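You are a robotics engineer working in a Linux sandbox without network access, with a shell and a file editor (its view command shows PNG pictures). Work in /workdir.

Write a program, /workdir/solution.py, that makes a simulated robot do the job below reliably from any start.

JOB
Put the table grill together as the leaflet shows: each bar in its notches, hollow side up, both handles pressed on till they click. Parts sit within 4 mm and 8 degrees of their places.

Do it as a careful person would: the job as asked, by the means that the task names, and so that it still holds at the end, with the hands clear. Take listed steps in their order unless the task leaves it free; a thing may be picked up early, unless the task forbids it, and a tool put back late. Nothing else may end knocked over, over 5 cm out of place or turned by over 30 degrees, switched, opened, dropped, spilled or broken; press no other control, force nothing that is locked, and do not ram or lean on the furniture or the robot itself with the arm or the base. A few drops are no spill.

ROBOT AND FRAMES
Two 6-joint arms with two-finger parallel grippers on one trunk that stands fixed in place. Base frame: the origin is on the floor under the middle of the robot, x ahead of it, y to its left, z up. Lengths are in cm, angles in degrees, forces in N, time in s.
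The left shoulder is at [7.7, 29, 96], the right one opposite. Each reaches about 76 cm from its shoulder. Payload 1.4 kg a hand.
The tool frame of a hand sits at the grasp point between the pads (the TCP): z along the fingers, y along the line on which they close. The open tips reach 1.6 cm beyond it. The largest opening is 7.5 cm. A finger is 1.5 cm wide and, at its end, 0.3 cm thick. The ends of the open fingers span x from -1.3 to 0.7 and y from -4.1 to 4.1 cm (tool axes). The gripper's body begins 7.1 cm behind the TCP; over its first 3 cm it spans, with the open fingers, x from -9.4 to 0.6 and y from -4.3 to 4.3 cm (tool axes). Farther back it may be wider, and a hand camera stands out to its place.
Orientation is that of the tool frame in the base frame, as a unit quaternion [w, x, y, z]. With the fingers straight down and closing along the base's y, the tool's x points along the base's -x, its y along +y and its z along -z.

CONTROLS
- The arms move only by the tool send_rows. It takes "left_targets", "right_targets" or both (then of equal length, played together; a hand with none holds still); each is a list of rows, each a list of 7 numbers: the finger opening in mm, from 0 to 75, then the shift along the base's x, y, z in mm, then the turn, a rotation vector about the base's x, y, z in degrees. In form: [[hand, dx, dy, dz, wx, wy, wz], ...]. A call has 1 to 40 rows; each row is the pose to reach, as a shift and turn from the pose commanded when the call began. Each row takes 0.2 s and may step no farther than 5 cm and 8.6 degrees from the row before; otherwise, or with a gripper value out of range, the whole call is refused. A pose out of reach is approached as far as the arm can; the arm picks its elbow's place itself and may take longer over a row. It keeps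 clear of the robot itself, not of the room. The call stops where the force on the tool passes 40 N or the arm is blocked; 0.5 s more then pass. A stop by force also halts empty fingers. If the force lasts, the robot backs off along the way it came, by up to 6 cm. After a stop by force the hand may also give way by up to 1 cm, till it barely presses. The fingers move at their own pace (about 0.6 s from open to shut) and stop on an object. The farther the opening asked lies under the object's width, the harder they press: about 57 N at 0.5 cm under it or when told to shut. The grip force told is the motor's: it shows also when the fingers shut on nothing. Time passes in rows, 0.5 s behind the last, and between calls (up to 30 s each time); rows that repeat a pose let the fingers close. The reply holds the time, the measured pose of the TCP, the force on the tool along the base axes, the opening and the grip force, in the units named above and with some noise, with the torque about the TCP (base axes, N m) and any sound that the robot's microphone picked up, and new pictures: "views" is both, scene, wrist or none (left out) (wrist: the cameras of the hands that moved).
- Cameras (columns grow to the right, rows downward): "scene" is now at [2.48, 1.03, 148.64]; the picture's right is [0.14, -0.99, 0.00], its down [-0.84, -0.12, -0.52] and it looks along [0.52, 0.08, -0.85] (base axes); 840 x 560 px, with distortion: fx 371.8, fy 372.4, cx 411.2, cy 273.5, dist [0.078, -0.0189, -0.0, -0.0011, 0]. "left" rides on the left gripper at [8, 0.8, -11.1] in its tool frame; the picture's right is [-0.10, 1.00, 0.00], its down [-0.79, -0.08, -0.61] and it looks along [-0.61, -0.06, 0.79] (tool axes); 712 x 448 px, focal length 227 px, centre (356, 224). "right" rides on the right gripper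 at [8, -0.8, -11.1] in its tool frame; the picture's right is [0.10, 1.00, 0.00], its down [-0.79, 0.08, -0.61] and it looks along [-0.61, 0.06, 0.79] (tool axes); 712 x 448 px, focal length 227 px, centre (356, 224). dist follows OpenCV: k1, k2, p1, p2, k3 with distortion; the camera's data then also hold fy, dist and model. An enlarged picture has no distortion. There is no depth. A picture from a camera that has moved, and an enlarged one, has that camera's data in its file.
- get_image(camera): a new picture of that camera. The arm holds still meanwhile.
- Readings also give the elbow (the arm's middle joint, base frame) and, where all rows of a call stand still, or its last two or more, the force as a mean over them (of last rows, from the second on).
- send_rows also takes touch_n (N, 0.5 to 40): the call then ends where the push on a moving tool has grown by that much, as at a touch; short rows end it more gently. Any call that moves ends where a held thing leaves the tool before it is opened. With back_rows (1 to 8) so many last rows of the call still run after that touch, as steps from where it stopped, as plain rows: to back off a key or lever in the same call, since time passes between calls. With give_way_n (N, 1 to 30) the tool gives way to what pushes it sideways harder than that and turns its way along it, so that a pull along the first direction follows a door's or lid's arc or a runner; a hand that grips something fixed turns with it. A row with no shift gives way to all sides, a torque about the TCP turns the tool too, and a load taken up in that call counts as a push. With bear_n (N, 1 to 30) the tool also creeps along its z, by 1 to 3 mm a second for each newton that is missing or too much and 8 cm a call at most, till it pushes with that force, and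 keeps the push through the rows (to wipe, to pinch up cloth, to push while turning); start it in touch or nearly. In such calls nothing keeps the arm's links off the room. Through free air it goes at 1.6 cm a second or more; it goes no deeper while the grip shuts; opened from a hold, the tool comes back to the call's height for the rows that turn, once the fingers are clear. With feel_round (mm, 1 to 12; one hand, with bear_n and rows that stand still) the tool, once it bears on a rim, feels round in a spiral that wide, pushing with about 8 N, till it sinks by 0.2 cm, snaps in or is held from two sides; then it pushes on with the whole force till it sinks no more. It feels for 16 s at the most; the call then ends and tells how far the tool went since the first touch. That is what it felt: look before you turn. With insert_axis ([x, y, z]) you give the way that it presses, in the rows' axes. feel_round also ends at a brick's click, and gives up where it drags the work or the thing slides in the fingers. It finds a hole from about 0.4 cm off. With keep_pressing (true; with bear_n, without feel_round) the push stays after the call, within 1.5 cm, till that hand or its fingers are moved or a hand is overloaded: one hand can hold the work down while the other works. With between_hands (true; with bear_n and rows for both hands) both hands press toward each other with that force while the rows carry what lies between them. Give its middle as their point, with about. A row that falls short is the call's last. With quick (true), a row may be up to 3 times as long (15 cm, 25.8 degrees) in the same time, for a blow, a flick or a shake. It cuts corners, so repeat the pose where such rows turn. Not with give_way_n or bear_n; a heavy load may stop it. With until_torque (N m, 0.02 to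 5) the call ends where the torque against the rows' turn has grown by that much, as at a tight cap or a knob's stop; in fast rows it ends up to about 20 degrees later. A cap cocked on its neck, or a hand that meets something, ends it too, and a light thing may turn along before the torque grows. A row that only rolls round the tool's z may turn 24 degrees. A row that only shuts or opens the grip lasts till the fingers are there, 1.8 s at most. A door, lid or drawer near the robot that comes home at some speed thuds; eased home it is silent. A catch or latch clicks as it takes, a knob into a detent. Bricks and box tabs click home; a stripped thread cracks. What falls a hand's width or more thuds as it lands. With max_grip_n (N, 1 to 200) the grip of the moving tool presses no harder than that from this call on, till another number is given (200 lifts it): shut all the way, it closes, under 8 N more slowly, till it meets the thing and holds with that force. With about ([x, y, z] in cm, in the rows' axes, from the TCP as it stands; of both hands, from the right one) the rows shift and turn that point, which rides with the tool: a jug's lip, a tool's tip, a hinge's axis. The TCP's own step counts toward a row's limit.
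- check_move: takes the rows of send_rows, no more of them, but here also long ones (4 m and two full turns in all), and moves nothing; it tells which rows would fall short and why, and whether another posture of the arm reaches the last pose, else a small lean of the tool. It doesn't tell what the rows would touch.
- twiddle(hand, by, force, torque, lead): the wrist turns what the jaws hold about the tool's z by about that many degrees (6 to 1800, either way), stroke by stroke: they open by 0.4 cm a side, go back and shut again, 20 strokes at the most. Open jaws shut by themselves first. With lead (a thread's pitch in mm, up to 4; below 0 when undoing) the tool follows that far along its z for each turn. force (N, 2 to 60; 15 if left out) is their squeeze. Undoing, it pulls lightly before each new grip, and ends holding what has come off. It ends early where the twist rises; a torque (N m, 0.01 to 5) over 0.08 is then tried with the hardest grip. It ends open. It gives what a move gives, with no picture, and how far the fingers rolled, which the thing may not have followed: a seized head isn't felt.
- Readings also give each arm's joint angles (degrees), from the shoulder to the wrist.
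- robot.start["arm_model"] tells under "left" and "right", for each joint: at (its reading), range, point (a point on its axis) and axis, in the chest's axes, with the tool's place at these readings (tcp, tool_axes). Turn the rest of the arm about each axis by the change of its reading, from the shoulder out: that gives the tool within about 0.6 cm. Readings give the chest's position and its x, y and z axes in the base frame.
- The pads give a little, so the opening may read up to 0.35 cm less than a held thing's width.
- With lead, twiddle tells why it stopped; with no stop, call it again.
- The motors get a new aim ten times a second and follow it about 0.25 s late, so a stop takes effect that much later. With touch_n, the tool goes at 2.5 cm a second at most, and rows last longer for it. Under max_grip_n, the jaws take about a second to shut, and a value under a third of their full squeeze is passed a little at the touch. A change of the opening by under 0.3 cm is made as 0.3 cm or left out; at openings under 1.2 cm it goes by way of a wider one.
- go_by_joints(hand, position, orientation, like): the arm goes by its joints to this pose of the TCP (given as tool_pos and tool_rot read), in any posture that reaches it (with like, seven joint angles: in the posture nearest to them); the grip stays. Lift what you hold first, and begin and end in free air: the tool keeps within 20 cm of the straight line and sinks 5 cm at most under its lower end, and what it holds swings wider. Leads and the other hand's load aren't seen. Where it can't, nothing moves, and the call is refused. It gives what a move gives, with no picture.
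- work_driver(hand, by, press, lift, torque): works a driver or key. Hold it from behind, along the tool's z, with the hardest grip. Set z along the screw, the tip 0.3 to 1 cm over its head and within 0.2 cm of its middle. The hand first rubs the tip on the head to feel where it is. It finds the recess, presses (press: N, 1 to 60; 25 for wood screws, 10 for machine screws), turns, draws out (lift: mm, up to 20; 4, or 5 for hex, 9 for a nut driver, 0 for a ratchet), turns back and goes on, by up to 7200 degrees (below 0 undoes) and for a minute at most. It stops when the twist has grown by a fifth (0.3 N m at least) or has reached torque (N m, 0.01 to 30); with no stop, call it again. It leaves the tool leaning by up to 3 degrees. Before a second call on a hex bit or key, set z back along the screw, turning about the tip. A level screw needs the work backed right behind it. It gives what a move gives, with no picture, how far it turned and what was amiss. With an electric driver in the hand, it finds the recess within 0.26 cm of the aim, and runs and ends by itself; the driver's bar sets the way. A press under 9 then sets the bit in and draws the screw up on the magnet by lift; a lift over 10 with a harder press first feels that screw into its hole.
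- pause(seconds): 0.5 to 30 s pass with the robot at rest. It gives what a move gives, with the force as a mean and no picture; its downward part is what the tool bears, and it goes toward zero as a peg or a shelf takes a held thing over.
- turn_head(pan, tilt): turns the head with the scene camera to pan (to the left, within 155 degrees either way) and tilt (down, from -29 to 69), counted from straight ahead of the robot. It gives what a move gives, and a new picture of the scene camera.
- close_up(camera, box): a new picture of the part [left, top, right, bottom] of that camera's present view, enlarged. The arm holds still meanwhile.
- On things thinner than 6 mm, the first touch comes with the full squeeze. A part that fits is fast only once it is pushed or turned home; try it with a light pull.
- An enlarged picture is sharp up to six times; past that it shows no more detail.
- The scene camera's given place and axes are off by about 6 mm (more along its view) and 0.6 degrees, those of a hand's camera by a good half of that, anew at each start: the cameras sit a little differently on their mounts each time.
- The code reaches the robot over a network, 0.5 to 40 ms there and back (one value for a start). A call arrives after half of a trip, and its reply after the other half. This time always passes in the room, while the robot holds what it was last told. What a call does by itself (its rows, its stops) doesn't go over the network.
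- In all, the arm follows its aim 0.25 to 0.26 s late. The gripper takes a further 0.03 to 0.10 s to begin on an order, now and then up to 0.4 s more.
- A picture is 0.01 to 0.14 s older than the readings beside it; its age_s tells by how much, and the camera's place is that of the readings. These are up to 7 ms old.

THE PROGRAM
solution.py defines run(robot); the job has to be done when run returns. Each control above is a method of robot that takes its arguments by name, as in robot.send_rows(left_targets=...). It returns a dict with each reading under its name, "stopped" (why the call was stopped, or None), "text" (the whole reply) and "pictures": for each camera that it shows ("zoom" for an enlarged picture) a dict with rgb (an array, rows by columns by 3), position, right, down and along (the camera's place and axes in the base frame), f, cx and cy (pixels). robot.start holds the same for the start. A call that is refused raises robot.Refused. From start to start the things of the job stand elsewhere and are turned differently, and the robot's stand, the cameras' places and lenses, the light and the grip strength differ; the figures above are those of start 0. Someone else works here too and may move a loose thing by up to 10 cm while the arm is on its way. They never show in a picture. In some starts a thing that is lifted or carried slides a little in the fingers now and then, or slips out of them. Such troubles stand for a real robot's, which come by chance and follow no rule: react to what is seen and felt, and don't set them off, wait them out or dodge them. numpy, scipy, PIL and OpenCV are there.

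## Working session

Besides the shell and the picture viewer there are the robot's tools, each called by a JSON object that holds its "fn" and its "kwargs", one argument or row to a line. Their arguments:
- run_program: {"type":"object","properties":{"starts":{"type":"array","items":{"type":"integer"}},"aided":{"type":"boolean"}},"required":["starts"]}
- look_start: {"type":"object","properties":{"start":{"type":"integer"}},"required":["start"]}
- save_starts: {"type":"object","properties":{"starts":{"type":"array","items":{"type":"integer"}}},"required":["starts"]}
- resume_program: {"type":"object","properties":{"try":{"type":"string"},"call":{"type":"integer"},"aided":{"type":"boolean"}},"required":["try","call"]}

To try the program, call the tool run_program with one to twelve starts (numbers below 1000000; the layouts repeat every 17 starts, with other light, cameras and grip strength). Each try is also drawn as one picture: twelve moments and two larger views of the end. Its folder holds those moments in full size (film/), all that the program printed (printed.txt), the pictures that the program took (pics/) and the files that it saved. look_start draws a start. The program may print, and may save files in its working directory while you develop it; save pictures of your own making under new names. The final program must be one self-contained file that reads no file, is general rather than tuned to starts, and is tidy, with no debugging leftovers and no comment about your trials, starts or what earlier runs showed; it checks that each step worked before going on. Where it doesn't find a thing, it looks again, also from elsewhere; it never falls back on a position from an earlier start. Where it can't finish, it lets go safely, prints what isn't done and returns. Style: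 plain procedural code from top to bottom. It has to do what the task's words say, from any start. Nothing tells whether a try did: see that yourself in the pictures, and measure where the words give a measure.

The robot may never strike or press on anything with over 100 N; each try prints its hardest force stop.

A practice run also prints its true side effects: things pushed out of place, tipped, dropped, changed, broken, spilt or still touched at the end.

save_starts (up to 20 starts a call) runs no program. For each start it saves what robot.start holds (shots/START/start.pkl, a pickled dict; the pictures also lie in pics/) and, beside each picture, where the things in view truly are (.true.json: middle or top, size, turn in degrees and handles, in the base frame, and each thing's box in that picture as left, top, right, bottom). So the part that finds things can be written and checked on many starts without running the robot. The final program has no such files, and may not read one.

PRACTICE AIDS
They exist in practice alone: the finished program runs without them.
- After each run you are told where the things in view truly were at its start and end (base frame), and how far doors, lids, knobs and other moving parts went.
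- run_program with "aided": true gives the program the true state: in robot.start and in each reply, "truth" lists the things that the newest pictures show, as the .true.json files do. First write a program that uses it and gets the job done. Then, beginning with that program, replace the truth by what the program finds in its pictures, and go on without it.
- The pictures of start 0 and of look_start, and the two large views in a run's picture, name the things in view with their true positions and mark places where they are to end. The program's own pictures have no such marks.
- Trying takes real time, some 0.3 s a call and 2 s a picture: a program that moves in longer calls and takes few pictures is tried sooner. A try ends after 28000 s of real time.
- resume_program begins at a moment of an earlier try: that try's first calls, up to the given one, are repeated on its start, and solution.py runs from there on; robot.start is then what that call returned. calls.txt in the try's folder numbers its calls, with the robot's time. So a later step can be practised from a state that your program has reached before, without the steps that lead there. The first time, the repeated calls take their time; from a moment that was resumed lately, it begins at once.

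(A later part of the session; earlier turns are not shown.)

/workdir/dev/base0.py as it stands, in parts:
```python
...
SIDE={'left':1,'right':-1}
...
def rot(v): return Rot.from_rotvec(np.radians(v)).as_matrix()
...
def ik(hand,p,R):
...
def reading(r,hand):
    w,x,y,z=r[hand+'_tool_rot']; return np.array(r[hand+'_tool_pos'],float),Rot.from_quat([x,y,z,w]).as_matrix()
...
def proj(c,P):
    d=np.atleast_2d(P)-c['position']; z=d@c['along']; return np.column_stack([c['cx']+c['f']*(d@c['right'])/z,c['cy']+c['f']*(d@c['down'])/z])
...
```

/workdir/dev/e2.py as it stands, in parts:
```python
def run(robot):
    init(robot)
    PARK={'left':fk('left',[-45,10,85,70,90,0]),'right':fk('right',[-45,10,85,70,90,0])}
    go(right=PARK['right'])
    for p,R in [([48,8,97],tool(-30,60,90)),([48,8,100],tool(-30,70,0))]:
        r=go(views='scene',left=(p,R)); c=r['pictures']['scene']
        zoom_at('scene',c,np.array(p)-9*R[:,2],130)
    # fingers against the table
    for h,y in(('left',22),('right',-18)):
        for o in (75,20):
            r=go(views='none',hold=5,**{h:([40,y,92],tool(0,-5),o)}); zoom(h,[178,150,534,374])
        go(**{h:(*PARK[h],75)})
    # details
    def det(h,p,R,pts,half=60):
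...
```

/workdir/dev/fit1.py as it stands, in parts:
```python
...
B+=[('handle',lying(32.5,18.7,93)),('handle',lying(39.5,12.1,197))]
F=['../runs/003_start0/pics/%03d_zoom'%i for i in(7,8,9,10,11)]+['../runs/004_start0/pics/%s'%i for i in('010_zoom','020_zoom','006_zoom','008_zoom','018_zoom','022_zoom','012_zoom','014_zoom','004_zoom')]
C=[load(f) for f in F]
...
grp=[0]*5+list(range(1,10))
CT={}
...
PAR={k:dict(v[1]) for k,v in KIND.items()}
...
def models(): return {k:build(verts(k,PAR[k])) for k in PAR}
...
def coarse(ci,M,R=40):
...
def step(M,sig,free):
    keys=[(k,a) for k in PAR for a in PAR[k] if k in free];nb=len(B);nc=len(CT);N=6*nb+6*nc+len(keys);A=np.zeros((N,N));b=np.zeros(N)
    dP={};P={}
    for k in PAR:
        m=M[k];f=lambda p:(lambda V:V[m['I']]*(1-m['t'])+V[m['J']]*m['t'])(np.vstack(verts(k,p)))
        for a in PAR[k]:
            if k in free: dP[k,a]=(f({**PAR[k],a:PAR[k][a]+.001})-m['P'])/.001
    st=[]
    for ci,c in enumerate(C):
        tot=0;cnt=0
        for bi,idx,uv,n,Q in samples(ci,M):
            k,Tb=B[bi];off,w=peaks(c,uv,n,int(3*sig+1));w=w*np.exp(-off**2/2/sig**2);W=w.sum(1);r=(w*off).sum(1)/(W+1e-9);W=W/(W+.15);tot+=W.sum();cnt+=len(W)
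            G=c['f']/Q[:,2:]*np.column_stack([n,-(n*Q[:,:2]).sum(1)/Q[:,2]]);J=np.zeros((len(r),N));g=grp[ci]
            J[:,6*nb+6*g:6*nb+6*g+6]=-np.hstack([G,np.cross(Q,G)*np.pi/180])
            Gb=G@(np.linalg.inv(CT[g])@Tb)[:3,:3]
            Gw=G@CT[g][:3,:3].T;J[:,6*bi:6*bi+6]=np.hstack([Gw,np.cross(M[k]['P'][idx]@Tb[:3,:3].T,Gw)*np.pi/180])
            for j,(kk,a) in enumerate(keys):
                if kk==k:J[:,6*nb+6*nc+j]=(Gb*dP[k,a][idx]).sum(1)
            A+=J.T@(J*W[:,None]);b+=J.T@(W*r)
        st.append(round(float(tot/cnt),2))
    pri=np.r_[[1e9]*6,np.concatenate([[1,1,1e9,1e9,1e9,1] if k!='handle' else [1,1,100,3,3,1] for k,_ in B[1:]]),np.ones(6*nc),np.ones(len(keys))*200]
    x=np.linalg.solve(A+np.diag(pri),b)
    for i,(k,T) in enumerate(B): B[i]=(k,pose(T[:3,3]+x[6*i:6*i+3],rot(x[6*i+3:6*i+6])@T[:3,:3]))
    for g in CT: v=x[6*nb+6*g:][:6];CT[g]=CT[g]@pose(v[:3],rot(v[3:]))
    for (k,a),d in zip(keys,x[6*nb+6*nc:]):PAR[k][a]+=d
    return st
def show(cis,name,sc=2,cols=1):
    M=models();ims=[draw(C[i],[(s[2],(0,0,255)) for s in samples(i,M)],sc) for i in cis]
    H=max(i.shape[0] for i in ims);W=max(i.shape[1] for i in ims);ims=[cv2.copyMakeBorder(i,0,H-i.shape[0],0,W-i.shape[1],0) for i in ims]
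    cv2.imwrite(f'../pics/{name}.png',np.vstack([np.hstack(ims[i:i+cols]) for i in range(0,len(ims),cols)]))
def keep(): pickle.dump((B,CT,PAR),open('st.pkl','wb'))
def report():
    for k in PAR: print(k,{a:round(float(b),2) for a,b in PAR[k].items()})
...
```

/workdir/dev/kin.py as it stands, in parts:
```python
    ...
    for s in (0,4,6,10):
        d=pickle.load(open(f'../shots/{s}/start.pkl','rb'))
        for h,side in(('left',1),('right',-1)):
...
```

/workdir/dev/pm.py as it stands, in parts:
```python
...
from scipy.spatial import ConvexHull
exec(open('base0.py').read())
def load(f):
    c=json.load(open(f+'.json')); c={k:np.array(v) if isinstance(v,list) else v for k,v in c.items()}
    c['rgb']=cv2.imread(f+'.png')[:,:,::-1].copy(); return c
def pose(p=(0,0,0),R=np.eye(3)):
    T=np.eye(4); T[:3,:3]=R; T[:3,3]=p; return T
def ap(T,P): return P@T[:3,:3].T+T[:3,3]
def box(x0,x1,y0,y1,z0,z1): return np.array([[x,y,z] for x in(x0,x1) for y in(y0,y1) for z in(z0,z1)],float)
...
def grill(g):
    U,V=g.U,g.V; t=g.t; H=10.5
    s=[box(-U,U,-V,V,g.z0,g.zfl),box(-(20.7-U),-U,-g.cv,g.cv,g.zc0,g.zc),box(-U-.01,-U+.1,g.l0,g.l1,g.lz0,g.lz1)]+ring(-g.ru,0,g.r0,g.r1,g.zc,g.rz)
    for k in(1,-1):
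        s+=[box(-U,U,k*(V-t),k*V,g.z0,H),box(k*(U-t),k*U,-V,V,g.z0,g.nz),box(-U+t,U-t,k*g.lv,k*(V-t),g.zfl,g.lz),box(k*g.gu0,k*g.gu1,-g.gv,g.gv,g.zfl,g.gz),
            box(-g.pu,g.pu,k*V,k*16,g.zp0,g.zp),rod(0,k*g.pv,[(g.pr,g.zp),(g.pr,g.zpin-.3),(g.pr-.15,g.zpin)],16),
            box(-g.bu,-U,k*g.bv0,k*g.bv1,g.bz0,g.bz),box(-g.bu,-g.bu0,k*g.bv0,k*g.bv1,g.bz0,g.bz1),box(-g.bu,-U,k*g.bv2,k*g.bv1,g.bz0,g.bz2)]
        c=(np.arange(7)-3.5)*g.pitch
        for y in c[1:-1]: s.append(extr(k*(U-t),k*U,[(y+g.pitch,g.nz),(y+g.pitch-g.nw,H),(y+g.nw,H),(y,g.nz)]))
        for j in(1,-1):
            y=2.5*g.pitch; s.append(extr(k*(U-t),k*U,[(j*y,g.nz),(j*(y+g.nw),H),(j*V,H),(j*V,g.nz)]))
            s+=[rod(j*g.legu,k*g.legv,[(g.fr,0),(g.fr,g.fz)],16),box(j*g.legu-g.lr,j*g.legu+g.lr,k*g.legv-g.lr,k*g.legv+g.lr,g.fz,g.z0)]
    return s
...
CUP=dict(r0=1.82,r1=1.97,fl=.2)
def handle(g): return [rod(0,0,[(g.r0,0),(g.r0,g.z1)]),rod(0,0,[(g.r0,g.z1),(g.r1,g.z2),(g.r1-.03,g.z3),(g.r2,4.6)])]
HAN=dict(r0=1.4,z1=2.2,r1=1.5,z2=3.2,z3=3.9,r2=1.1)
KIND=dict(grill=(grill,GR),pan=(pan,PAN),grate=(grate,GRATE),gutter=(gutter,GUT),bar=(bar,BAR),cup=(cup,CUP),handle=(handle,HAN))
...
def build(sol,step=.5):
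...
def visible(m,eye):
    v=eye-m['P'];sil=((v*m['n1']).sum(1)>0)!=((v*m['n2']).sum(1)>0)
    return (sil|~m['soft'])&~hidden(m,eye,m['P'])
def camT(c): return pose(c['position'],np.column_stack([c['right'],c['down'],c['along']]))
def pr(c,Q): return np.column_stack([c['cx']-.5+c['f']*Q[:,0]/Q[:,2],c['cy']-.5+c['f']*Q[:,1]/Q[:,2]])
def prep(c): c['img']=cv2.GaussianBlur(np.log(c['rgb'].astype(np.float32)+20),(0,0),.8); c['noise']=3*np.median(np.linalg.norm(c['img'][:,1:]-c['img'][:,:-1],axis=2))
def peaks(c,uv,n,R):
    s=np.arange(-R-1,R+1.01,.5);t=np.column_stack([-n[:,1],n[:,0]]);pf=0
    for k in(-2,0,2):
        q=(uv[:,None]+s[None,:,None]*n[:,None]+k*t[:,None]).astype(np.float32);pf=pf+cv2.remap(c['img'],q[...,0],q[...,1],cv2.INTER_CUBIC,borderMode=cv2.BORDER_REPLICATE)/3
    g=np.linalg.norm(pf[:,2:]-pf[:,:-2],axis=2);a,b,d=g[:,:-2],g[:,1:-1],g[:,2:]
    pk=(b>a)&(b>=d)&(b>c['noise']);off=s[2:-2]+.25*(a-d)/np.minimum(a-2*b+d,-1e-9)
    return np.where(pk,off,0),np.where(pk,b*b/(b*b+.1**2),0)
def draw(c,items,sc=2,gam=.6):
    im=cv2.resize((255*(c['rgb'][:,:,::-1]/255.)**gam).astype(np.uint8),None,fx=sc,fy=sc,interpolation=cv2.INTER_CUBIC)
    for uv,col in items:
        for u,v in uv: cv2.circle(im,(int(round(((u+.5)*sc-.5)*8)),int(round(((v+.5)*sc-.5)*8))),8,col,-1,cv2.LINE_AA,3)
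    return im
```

```bash
cd /workdir/dev; python3 - <<'EOF'
exec(open('base0.py').read())
L=pickle.load(open('../runs/005_start0/log.pkl','rb'))
import matplotlib
EOF
python3 - <<'EOF'
exec(open('base0.py').read())
L=pickle.load(open('../runs/005_start0/log.pkl','rb'))
import cv2
E=[e for e in L if 'cmd' in e][-55:]
qc=np.array([ik('right',*e['cmd']['right'])[0] for e in E]); qm=np.array([np.delete(e['r']['right_joint angles'],2) for e in E])
pc=np.array([e['cmd']['right'][0] for e in E]); pm=np.array([e['r']['right_tool_pos'] for e in E])
im=np.full((900,1400,3),255,np.uint8)
for j in range(9):
    a,b=(qc[:,j],qm[:,j]) if j<6 else (pc[:,j-6],pm[:,j-6]); m=(a.mean()+b.mean())/2; sc=35 if j<6 else 60
    ox,oy=(j%3)*465+10,(j//3)*300+150
    for k in range(-4,5): cv2.line(im,(ox,oy+k*sc),(ox+440,oy+k*sc),(225,225,225)) if abs(k*sc)<145 else 0
    for v,col in((a,(255,0,0)),(b,(0,0,255))): cv2.polylines(im,[np.column_stack([ox+8*np.arange(len(v)),oy-(v-m)*sc]).astype(np.int32)],0,col,1,cv2.LINE_AA)
    cv2.putText(im,['J1','J2','J3','J4','J5','J6','x','y','z'][j],(ox,oy-120),0,.6,(0,0,0))
cv2.imwrite('../pics/o1.png',im)
print([e['r']['t'] for e in E[:6]])
print(E[-1]['r']['text'])
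EOF
ls ../runs/005_start0/pics | grep png | tr '\n' ' '
```

```text
[68.0, 69.0, 69.9, 70.9, 71.8, 72.8]
t: 119.1
left_tool_pos: [29.97, 53.76, 100.79]
left_tool_rot: [0.115, -0.374, 0.919, 0.045]
left_ft_force: [0.3, 0.9, -1.4]
left_ft_torque: [0.0, -0.06, -0.07]
left_opening: 7.5
left_grasp_force: 0.0
left_joint angles: [-44.8, 11.1, 0.0, 85.2, 69.4, 89.7, -0.5]
left_elbow: [11.02, 35.0, 121.9]
right_tool_pos: [59.93, -3.18, 91.33]
right_tool_rot: [0.355, -0.002, 0.935, -0.004]
right_ft_force: [-4.8, -4.2, -1.9]
right_ft_torque: [0.0, -0.06, 0.0]
right_opening: 7.47
right_grasp_force: 0.1
right_joint angles: [30.3, 55.8, 0.0, 44.0, 42.9, 109.8, 23.3]
right_elbow: [26.58, -18.0, 110.79]
right joints allow a turn about the tool's z of: [90.0, -140.0]
chest position: [0.02, -0.01, 96.0]
chest axes: [[1.0, 0.0, 0.0], [0.0, 1.0, 0.0], [0.0, 0.0, 1.0]]
head pan, tilt: [8.3, 58.5]
000_left.png 000_right.png 000_scene.png 004_scene.png 005_zoom.png 006_scene.png 007_zoom.png 009_zoom.png 012_zoom.png 016_zoom.png 018_zoom.png 021_left.png 022_left.png 024_zoom.png 025_zoom.png 026_zoom.png 027_left.png 028_left.png 029_zoom.png 030_zoom.png 031_zoom.png 032_zoom.png 033_left.png 035_left.png 036_zoom.png 037_zoom.png 041_right.png 042_right.png 044_zoom.png 045_zoom.png 046_right.png 047_right.png 048_zoom.png 049_right.png 051_right.png 052_zoom.png 053_zoom.png Traceback (most recent call last):
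  File "<stdin>", line 3, in <module>
ModuleNotFoundError: No module named 'matplotlib'
```

View /workdir/pics/o1.png

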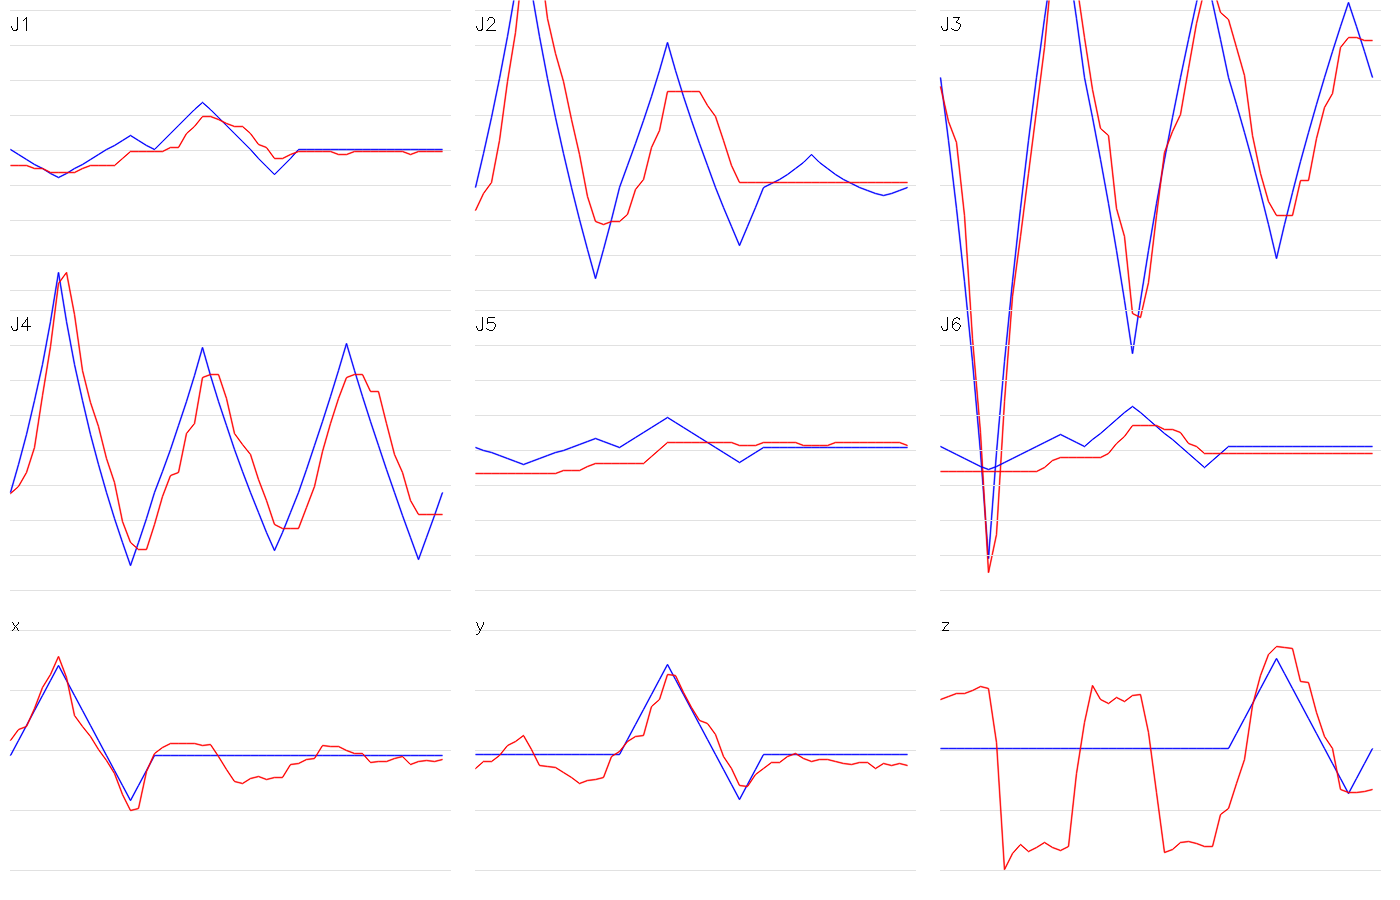

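```bash
cd /workdir/dev; cat > g1.py <<'EOF'
exec(open('pm.py').read())
D='../runs/005_start0/pics/'
L=pickle.load(open('../runs/005_start0/log.pkl','rb'))
ims=[]
for f,i in(('005_zoom',1),('007_zoom',3)):
    c=load(D+f);p,R=reading(L[i]['r'],'left');im=draw(c,[],1)
    w=lambda P:tuple(np.round(proj(c,p+R@np.array(P,float))[0]).astype(int).tolist())
    if i==1:
        for x in range(-10,13,2):cv2.line(im,w([x,0,2]),w([x,0,-24]),(0,0,255) if x==0 else (0,200,0))
        for z in range(-24,3,2):cv2.line(im,w([-10,0,z]),w([12,0,z]),(0,0,255) if z==0 else (0,200,0))
    else:
        for x in range(-8,9,2):cv2.line(im,w([-4.4,x,2]),w([-4.4,x,-24]),(0,0,255) if x==0 else (0,200,0))
        for z in range(-24,3,2):cv2.line(im,w([-4.4,-8,z]),w([-4.4,8,z]),(0,0,255) if z==0 else (0,200,0))
    cv2.circle(im,w([8,.8,-11.1]),4,(255,0,0),-1);ims.append(im)
a=np.hstack(ims)
b=np.hstack([draw(load(D+f),[],840/712)[:,:840] for f in('009_zoom','012_zoom')])
cv2.imwrite('../pics/o1.png',np.vstack([a,b]))
EOF
python3 g1.py
```

```text
(no output)
```

View /workdir/pics/o1.png

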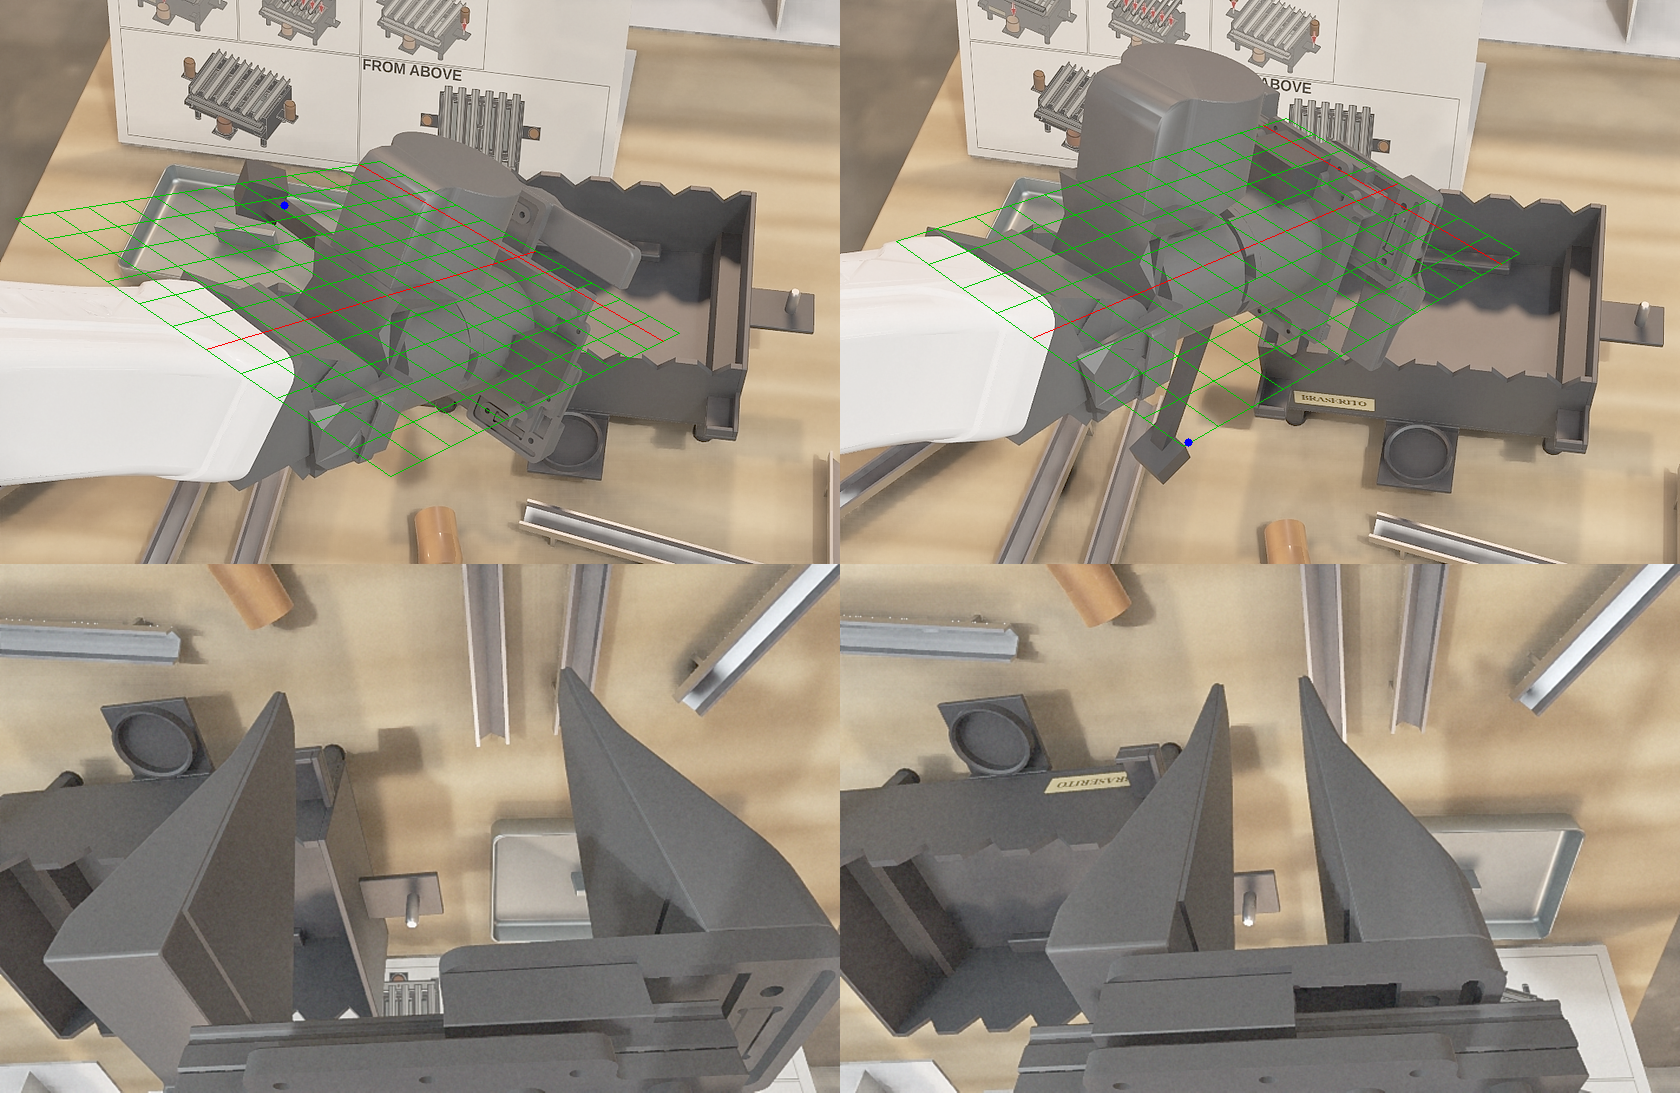

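```bash
cd /workdir/dev; cat > g2.py <<'EOF'
exec(open('pm.py').read())
D='../runs/005_start0/pics/'
L=pickle.load(open('../runs/005_start0/log.pkl','rb'))
print([(e['r'].get('left_opening'),e['r'].get('right_opening')) for e in L[5:14]])
c=load(D+'009_zoom');p,R=reading(L[5]['r'],'left');T=np.linalg.inv(pose(p,R))@camT(c);print(np.round(T,3))
def ray(u,v): d=T[:3,:3]@[(u*712/840-c['cx'])/c['f'],((v-564)*712/840-c['cy'])/c['f'],1];return d/np.linalg.norm(d)
def tri(a,b,s):
    d1,d2=ray(*a),ray(b[0]-840,b[1]);o1=T[:3,3]-[0,s*3.75,0];o2=T[:3,3]-[0,s*1.0,0]
    t=np.linalg.lstsq(np.column_stack([d1,-d2]),o2-o1,rcond=None)[0];print(s,np.round((o1+d1*t[0]+o2+d2*t[1])/2,2),round(np.linalg.norm(o1+d1*t[0]-o2-d2*t[1]),2))
tri((279,692),(1220,684),-1);tri((45,960),(1047,952),-1);tri((75,915),(1068,895),-1);tri((225,778),(1183,762),-1);tri((184,910),(1184,903),-1)
tri((565,670),(1303,677),1);tri((625,740),(1341,741),1);tri((765,835),(1440,850),1);tri((667,900),(1348,910),1);tri((442,950),(1112,955),1)
for s,pts in((-1,[(286,693),(295,720),(294,850),(293,1020),(278,697),(230,800),(160,953)]),(1,[(560,672),(562,735),(580,840),(595,937),(600,765),(700,930)])):
    for q in pts: d=ray(*q);print(s,q,np.round(T[:3,3]+d*(s*3.75-T[1,3])/d[1],2))
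im=np.hstack([cv2.resize(draw(load(D+f),[],1)[60:260,190:330] if k==0 else draw(load(D+f),[],1)[60:260,440:580],None,fx=3,fy=3,interpolation=cv2.INTER_CUBIC) for f in('009_zoom','016_zoom') for k in(0,1)])
cv2.imwrite('../pics/o2.png',im)
ims=[draw(load(D+f'{i:03d}_zoom'),[],.8)[::-1,::-1] for i in(24,25,26,29,30,31,32,36,37,44,48,52)]
cv2.imwrite('../pics/o1.png',np.vstack([np.hstack([x[:358,:569] for x in ims[i:i+3]]) for i in range(0,12,3)]))
EOF
python3 g2.py
```

```text
[(7.5, 7.5), (None, None), (2.02, 7.5), (None, None), (7.5, 7.5), (7.5, 7.5), (None, None), (7.5, 1.95), (None, None)]
[[-9.8000e-02 -7.8800e-01 -6.0800e-01  8.0300e+00]
 [ 9.9500e-01 -7.7000e-02 -6.0000e-02  7.7500e-01]
 [ 1.0000e-03 -6.1100e-01  7.9100e-01 -1.1092e+01]
 [ 0.0000e+00  0.0000e+00  0.0000e+00  1.0000e+00]]
-1 [ 0.61 -0.04  1.09] 0.01
-1 [ 0.4  -2.44 -6.36] 0.01
-1 [ 0.58 -2.27 -5.52] 0.18
-1 [ 0.4  -0.71 -1.94] 0.16
-1 [ 0.6  -0.23 -5.71] 0.04
1 [0.35 0.19 1.47] 0.04
1 [ 0.38  0.86 -1.62] 0.19
1 [ 0.68  2.14 -4.98] 0.07
1 [-0.25  0.52 -5.46] 0.02
1 [ 0.24 -3.4  -6.42] 0.06
-1 (286, 693) [ 0.32 -3.75  1.49]
-1 (295, 720) [-0.66 -3.75  1.57]
-1 (294, 850) [-2.87 -3.75 -1.43]
-1 (293, 1020) [-5.38 -3.75 -4.79]
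-1 (278, 697) [ 0.63 -3.75  0.81]
-1 (230, 800) [ 0.93 -3.75 -3.38]
-1 (160, 953) [ 1.13 -3.75 -6.8 ]
1 (560, 672) [0.43 3.75 1.22]
1 (562, 735) [-1.13  3.75  0.49]
1 (580, 840) [-2.48  3.75 -2.07]
1 (595, 937) [-3.69  3.75 -3.99]
1 (600, 765) [ 0.56  3.75 -2.72]
1 (700, 930) [ 1.56  3.75 -7.16]
```

View /workdir/pics/o1.png

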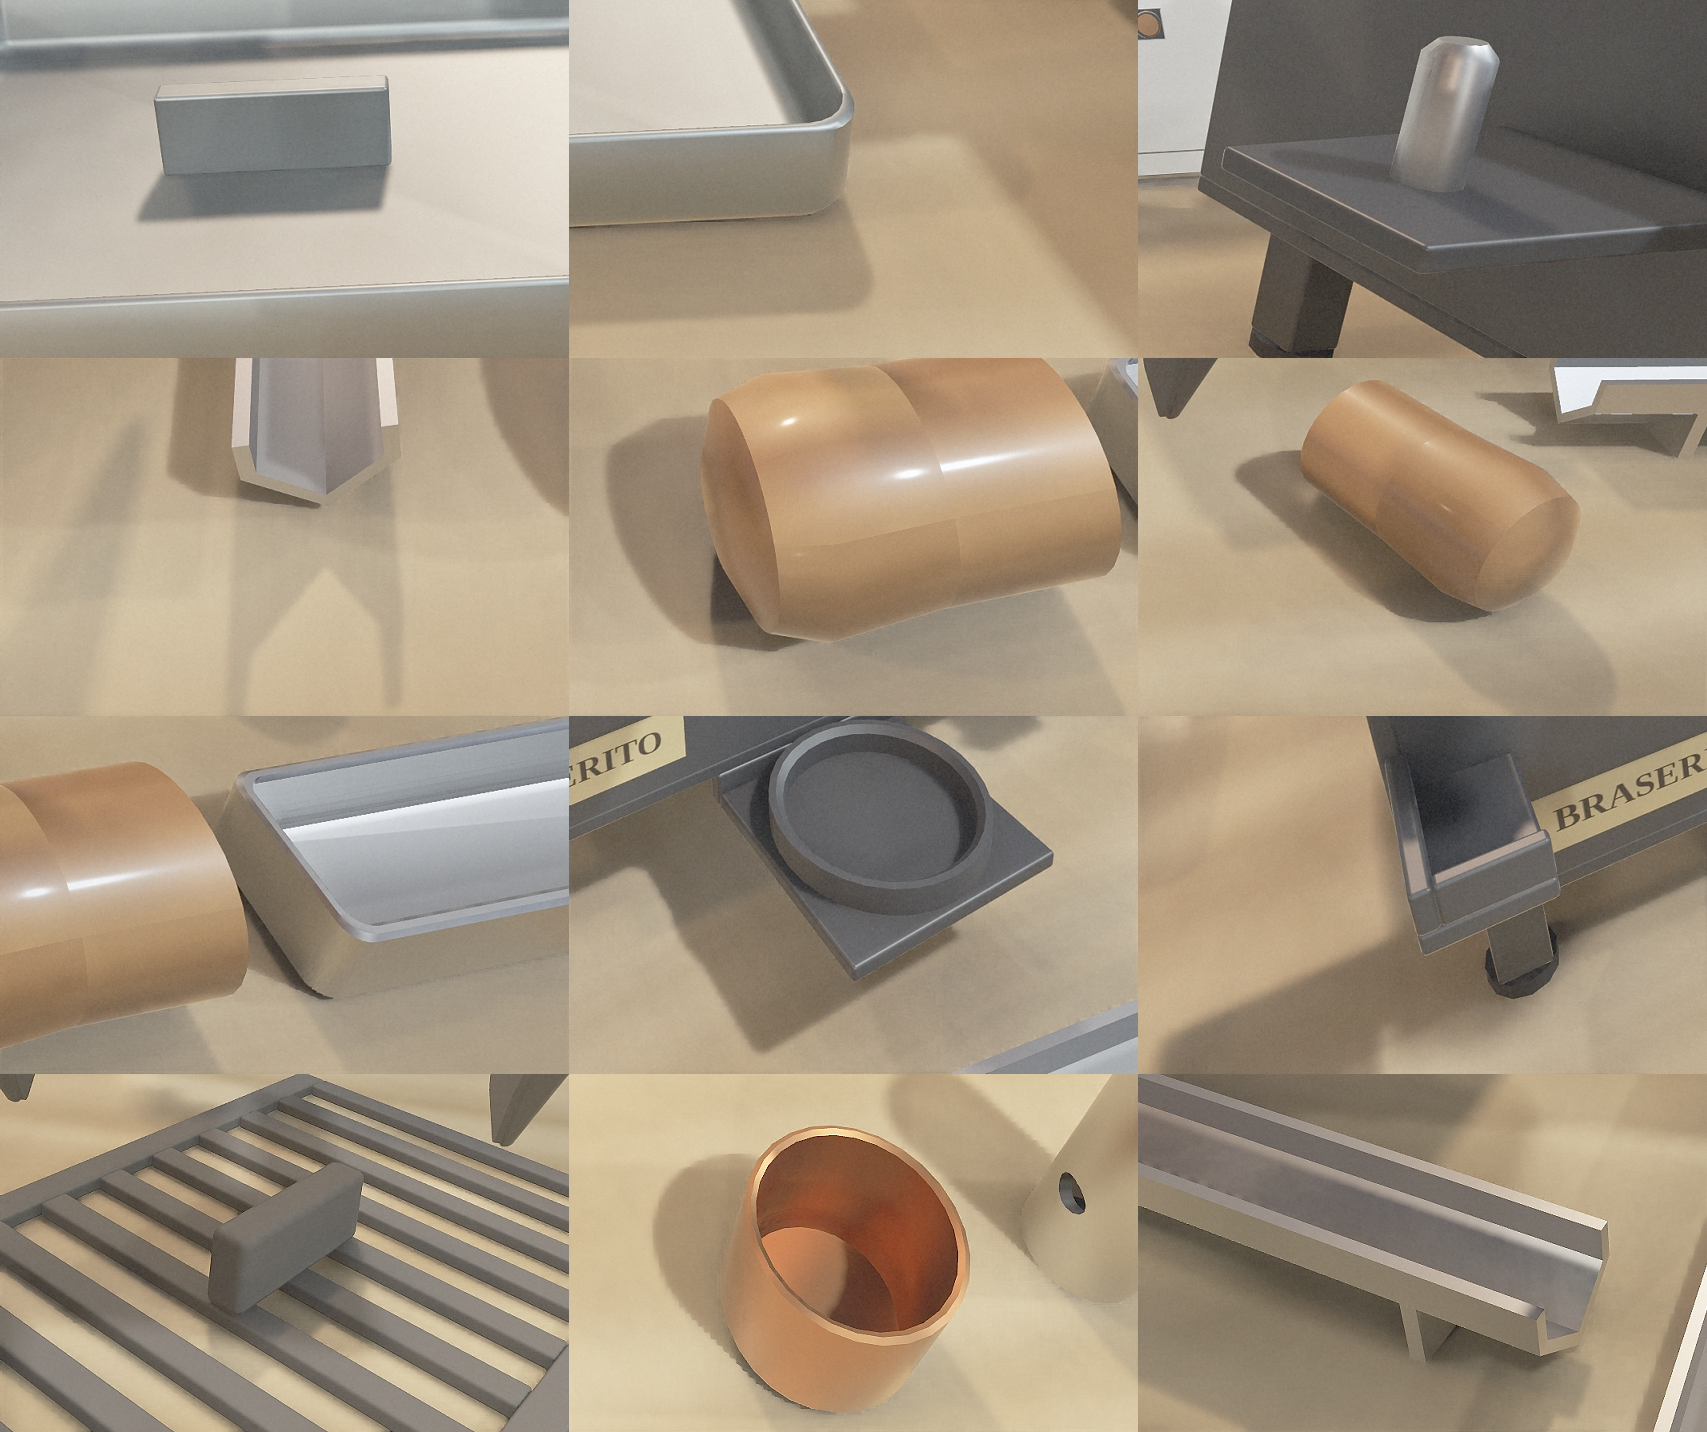

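```bash
cd /workdir/dev; python3 - <<'EOF'
s=open('pm.py').read()
s=s.replace("(g.r1,g.z2),(g.r1-.03,g.z3),(g.r2,4.6)])]","(g.r1,g.z2),(g.r2,g.z3),(.01,4.6)])]").replace("HAN=dict(r0=1.4,z1=2.2,r1=1.5,z2=3.2,z3=3.9,r2=1.1)","HAN=dict(r0=1.4,z1=2.0,r1=1.5,z2=3.5,z3=4.3,r2=1.2)")
s=s.replace("(g.pr,g.zpin-.3),(g.pr-.15,g.zpin)","(g.pr,g.zpin-.2),(g.pr-.15,g.zpin)")
s=s.replace("box(-U-.01,-U+.1","box(-U-.05,-U+.1")
open('pm.py','w').write(s)
EOF
cat > f3.py <<'EOF'
__name__='x';exec(open('fit1.py').read())
D='../runs/005_start0/pics/'
G={10:('022_left','024_zoom','025_zoom','026_zoom'),11:('028_left','029_zoom','030_zoom','031_zoom','032_zoom'),12:('035_left','036_zoom','037_zoom'),13:('042_right','044_zoom','045_zoom'),14:('047_right','048_zoom'),15:('051_right','052_zoom','053_zoom')}
n0=len(C);first=[]
for g,fs in G.items():
    first.append(len(C))
    for f in fs:
        c=load(D+f);prep(c);C.append(c);F.append(f);grp.append(g)
    T=camT(c);U,_,W=np.linalg.svd(T[:3,:3])
    if len(CT)<=g: CT[g]=pose(T[:3,3]+([0,.4,-.1] if g<13 else [.2,-.6,-.1]),rot([0,2,-.4] if g<13 else [-2.3,-.3,3.8])@U@W)
if len(sys.argv)>1 and sys.argv[1]=='init':
    for k in PAR: PAR[k]=dict(KIND[k][1])
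    PAR['grill'].update(z0=3.5,zfl=3.9,cv=2.6,zc0=2.6,zc=2.9,ru=10.3,r0=2.15,r1=2.38,rz=3.6,nz=9.42,nw=1.09,lv=9,lz=6.2,gu0=6.05,gu1=7.45,gv=4.9,gz=4.6,pu=1.7,zp0=7.1,zp=7.4,zpin=9.4,bu=11.1,bu0=10.8,bv0=9.05,bv1=11.1,bv2=10.8,bz0=6.9,bz=7.2,bz1=8,bz2=8,legu=6.25,legv=9.55,fr=.8,fz=.3,lr=.55)
    PAR['pan'].update(h=1.8,t=.15,r=.7,fl=.2,tu=.3,tv=2.5,tz=2.2);PAR['grate'].update(h=.3,w=.45,tu=.45,tv=2.3)
    PAR['bar'].update(wi=.79,zs=1.3,zsi=1.4,zv=.4,zvi=.7,f0=6.85,f1=7.15,fw=1.);PAR['gutter'].update(t=.12,r=.3,fl=.2)
    M=models();C0=C;g0=grp
    C=C0[:n0]+[C0[i] for i in first];grp=g0[:n0]+[g0[i] for i in first]
    for i in range(n0,len(C)):coarse(i,M)
    for s in(3,2,2,1.5,1.5,1,1):step(M,s,[])
    C=C0;grp=g0
    for s in(4,3,3,2,2):step(M,s,[])
    keep()
else:
    for s in(2,2,2,1.5,1.5,1.5,1.2,1.2,1,1,1,1,1,1): st=step(models(),s,list(PAR))
    print(st);report();keep()
ids=[i for i,f in enumerate(F) if f in['%03d_zoom'%k for k in(24,25,26,29,30,31,32,36,37,44,48,52)]]
show(ids,'o1',.8,3)
EOF
sed -i 's/np.ones(len(keys))\*200/np.ones(len(keys))*2000/' fit1.py; time python3 f3.py init
```

```text
real	0m26.418s
user	0m44.226s
sys	0m0.663s
```

View /workdir/pics/o1.png

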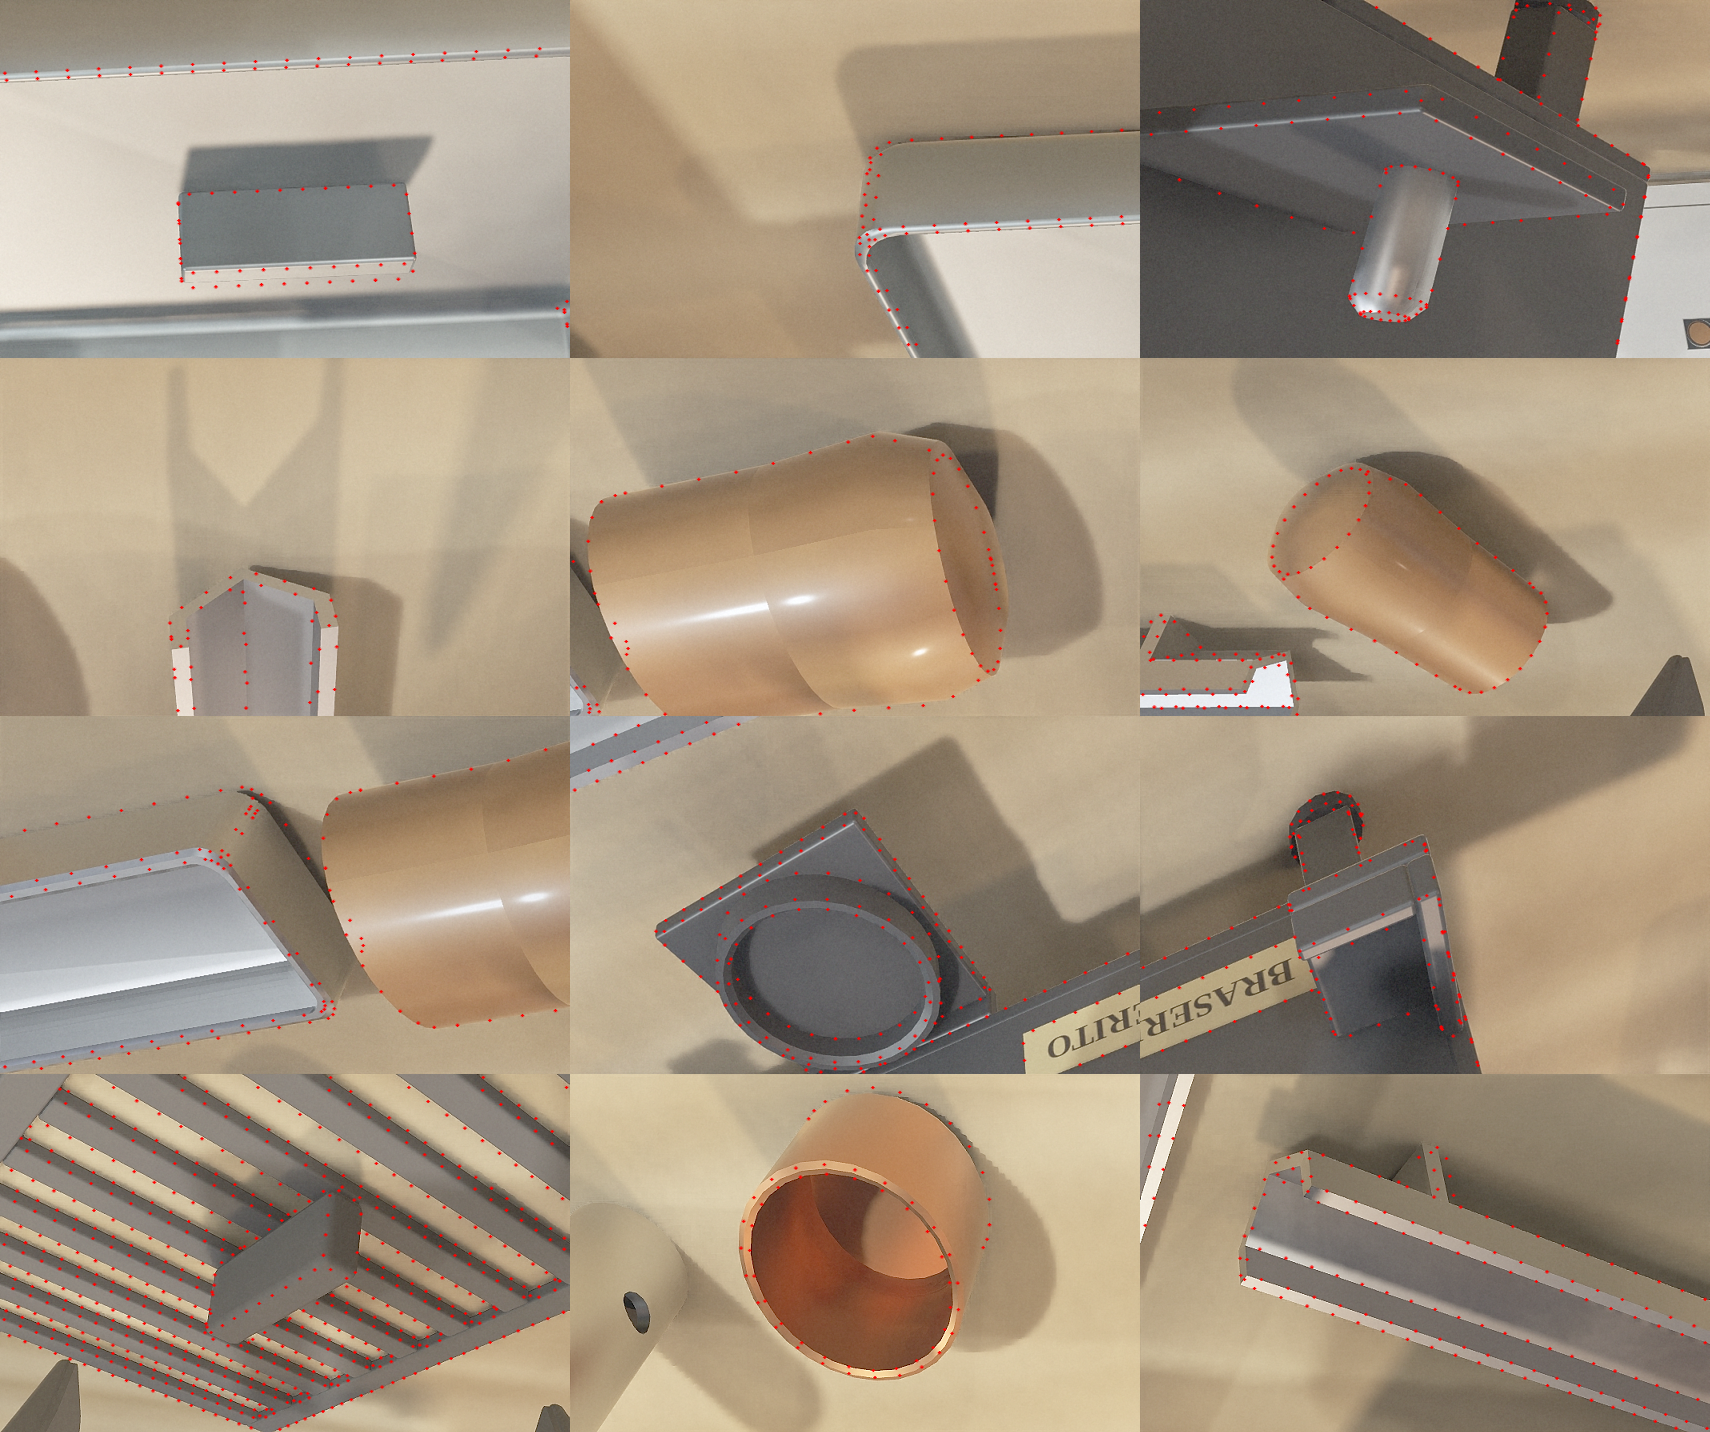

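```bash
cd /workdir/dev; cp st.pkl st0.pkl; cat > f4.py <<'EOF'
import sys;sys.argv=['x'];src=open('f3.py').read();exec(src[:src.index("if len(sys.argv)")])
C0=C;g0=grp;hi=[i for i,c in enumerate(C) if c['f']>900]
for s in(4,3,3,3,2,2,2,2,1.5,1.5,1.5):
    C=[C0[i] for i in hi];grp=[g0[i] for i in hi];sv=(list(B),dict(CT));step(models(),s,list(PAR));B,CT=sv
    C=C0;grp=g0;step(models(),1.2,[])
report()
EOF
time python3 f4.py
cat > g3.py <<'EOF'
exec(open('pm.py').read())
def finger(g):
    tip=[(g.xf,0,g.z0),(g.xb0,0,g.z1),(g.xf,g.t0,g.z0),(g.xb0,g.t0,g.z1),(g.xb1,0,g.z2),(g.xb1,g.t0,g.z2)]
    mid=[(g.xf,0,-1.7),(g.xf,g.t1,-1.7),(g.xb2,0,-1.7),(g.xb2,g.t1,-1.7)]
    low=[(g.xf,0,-5.4),(g.xf,g.t2,-5.4),(g.xb3,0,-5.4),(g.xb3,g.t2,-5.4)]
    return [np.array(tip+mid),np.array(mid+low)]
FP=dict(xf=.5,z0=1.4,xb0=-.55,z1=1.55,t0=.2,xb1=-1.15,z2=.6,t1=.8,xb2=-2.75,t2=2.25,xb3=-5.6)
def both(p,o): return [V*[1,s,1]+[0,s*o/2,0] for s in(1,-1) for V in finger(type('o',(),p))]
V=[]
for s in range(17):
    d=pickle.load(open(f'../shots/{s}/start.pkl','rb'))
    for h in SIDE: V.append((d['pictures'][h],h,d[h+'_opening'],(s,h)))
D='../runs/005_start0/pics/'
V+=[(load(D+f),h,o,(0,h)) for f,h,o in(('009_zoom','left',7.5),('012_zoom','left',2.02),('016_zoom','right',7.5),('018_zoom','right',1.95))]
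V+=[(load('../runs/004_start0/pics/'+f+'_zoom'),h,7.5,(0,h)) for f,h in(('012','left'),('014','left'),('020','right'),('026','right'))]
NOM={}
for h in SIDE:
    Ts=[np.linalg.inv(pose(*reading(d,h)))@camT(d['pictures'][h]) for d in[pickle.load(open(f'../shots/{s}/start.pkl','rb')) for s in range(17)]];T=np.mean(Ts,0);U,_,W=np.linalg.svd(T[:3,:3]);NOM[h]=pose(T[:3,3],U@W);print(h,np.round(NOM[h][:3],3).tolist())
K=sorted({v[3] for v in V});X={k:np.zeros(6) for k in K}
for v in V:prep(v[0])
keys=list(FP)
for it,sig in enumerate((5,4,3,3,2,2,1.5,1.5,1.2,1,1,1,1,1)):
    N=6*len(K)+len(keys);A=np.zeros((N,N));b=np.zeros(N);out=[];cache={}
    for c,h,o,k in V:
        o=round(o,1)
        if o not in cache:
            m=build(both(FP,o),.2);f=lambda p:(lambda V:V[m['I']]*(1-m['t'])+V[m['J']]*m['t'])(np.vstack(both(p,o)));cache[o]=m,[(f({**FP,a:FP[a]+.001})-m['P'])/.001 for a in keys]
        m,dP=cache[o];T=NOM[h]@pose(X[k][:3],rot(X[k][3:]));Y=np.linalg.inv(T);v=T[:3,3]-m['P']
        ok=visible(m,T[:3,3])&(m['P'][:,2]>-4.5)&(((v*m['n1']).sum(1)>0)!=((v*m['n2']).sum(1)>0))
        Q=ap(Y,m['P'][ok]);uv=pr(c,Q);d=pr(c,ap(Y,m['P'][ok]+.01*m['D'][ok]))-uv;n=np.column_stack([d[:,1],-d[:,0]]);n/=np.linalg.norm(n,axis=1)[:,None]
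        sg=sig*(2 if c['f']>300 and it<8 else 1);off,w=peaks(c,uv,n,int(3*sg+1));w=w*np.exp(-off**2/2/sg**2);W=w.sum(1);r=(w*off).sum(1)/(W+1e-9);W=W/(W+.15)
        G=c['f']/Q[:,2:]*np.column_stack([n,-(n*Q[:,:2]).sum(1)/Q[:,2]]);J=np.zeros((len(r),N));i=6*K.index(k);J[:,i:i+6]=-np.hstack([G,np.cross(Q,G)*np.pi/180])
        if it>3: J[:,6*len(K):]=np.column_stack([(G@Y[:3,:3]*x[ok]).sum(1) for x in dP])
        A+=J.T@(J*W[:,None]);b+=J.T@(W*r);out.append(draw(c,[(uv,(0,0,255))],2))
    pri=np.r_[np.tile([1/.09]*3+[1/.1]*3,len(K))*2,np.ones(len(keys))*30];x0=np.r_[np.concatenate([X[k] for k in K]),np.zeros(len(keys))]
    x=np.linalg.solve(A+np.diag(pri),b-pri*x0)
    for i,k in enumerate(K):X[k]+=x[6*i:6*i+6]
    for a,dd in zip(keys,x[6*len(K):]):FP[a]+=dd
print({a:round(float(v),2) for a,v in FP.items()});Z=np.array(list(X.values()));print(np.round(Z.mean(0),2),np.round(Z.std(0),2),np.round(np.abs(Z).max(0),2),np.round(X[0,'left'],2),np.round(X[0,'right'],2))
cv2.imwrite('../pics/o1.png',np.hstack([out[35][120:600,500:1000],out[-2][560:896,360:1060][np.linspace(0,335,480).astype(int)]]))
EOF
python3 g3.py
```

```text
grill {'U': 7.89, 'V': 11.19, 't': 0.35, 'z0': 3.52, 'zfl': 4.06, 'cv': 2.58, 'zc0': 2.64, 'zc': 2.99, 'l0': 3.39, 'l1': 9.03, 'lz0': 4.48, 'lz1': 5.89, 'ru': 10.31, 'r0': 2.22, 'r1': 2.37, 'rz': 3.7, 'nz': 9.42, 'nw': 1.08, 'lv': 8.98, 'lz': 6.25, 'gu0': 6.07, 'gu1': 7.39, 'gv': 4.93, 'gz': 4.68, 'pu': 1.69, 'zp0': 7.02, 'zp': 7.38, 'pv': 14.32, 'pr': 0.4, 'zpin': 9.43, 'bu': 11.1, 'bu0': 10.83, 'bv0': 9.02, 'bv1': 11.11, 'bv2': 10.77, 'bz0': 6.82, 'bz': 7.12, 'bz1': 7.94, 'bz2': 7.93, 'pitch': 3.61, 'legu': 6.18, 'legv': 9.51, 'fr': 0.79, 'fz': 0.4, 'lr': 0.59}
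pan {'h': 1.8, 't': 0.05, 'r': 0.63, 'fl': 0.13, 'tu': 0.26, 'tv': 2.51, 'tz': 2.07}
grate {'fu': 6.12, 'h': 0.33, 'pitch': 2.01, 'w': 0.39, 'tu': 0.41, 'tv': 2.38}
gutter {'t': 0.11, 'r': 0.31, 'fl': 0.37}
bar {'H': 2.12, 'w': 1.01, 'wi': 0.79, 'zs': 1.31, 'zsi': 1.44, 'zv': 0.34, 'zvi': 0.41, 'f0': 6.95, 'f1': 7.26, 'fw': 0.99}
cup {'r0': 1.78, 'r1': 1.97, 'fl': 0.2}
handle {'r0': 1.4, 'z1': 2.09, 'r1': 1.49, 'z2': 3.62, 'z3': 4.32, 'r2': 1.31}
left [[-0.098, -0.787, -0.609, 8.046], [0.995, -0.077, -0.06, 0.797], [0.0, -0.612, 0.791, -11.063]]
right [[0.097, -0.787, -0.61, 8.052], [0.995, 0.077, 0.06, -0.783], [0.0, -0.612, 0.791, -11.072]]
{'xf': 0.67, 'z0': 1.11, 'xb0': -0.4, 'z1': 1.23, 't0': 0.23, 'xb1': -1.66, 'z2': -0.11, 't1': 0.78, 'xb2': -2.66, 't2': 2.37, 'xb3': -5.2}
[ 0.01  0.16 -0.21 -0.01  0.02  0.04] [0.21 0.2  0.3  0.1  0.08 0.19] [0.67 0.56 0.7  0.31 0.21 0.45] [-0.05 -0.07 -0.24 -0.28 -0.12  0.25] [-0.07  0.03 -0.45 -0.31  0.01 -0.45]
real	0m22.497s
user	0m42.167s
sys	0m0.714s
```

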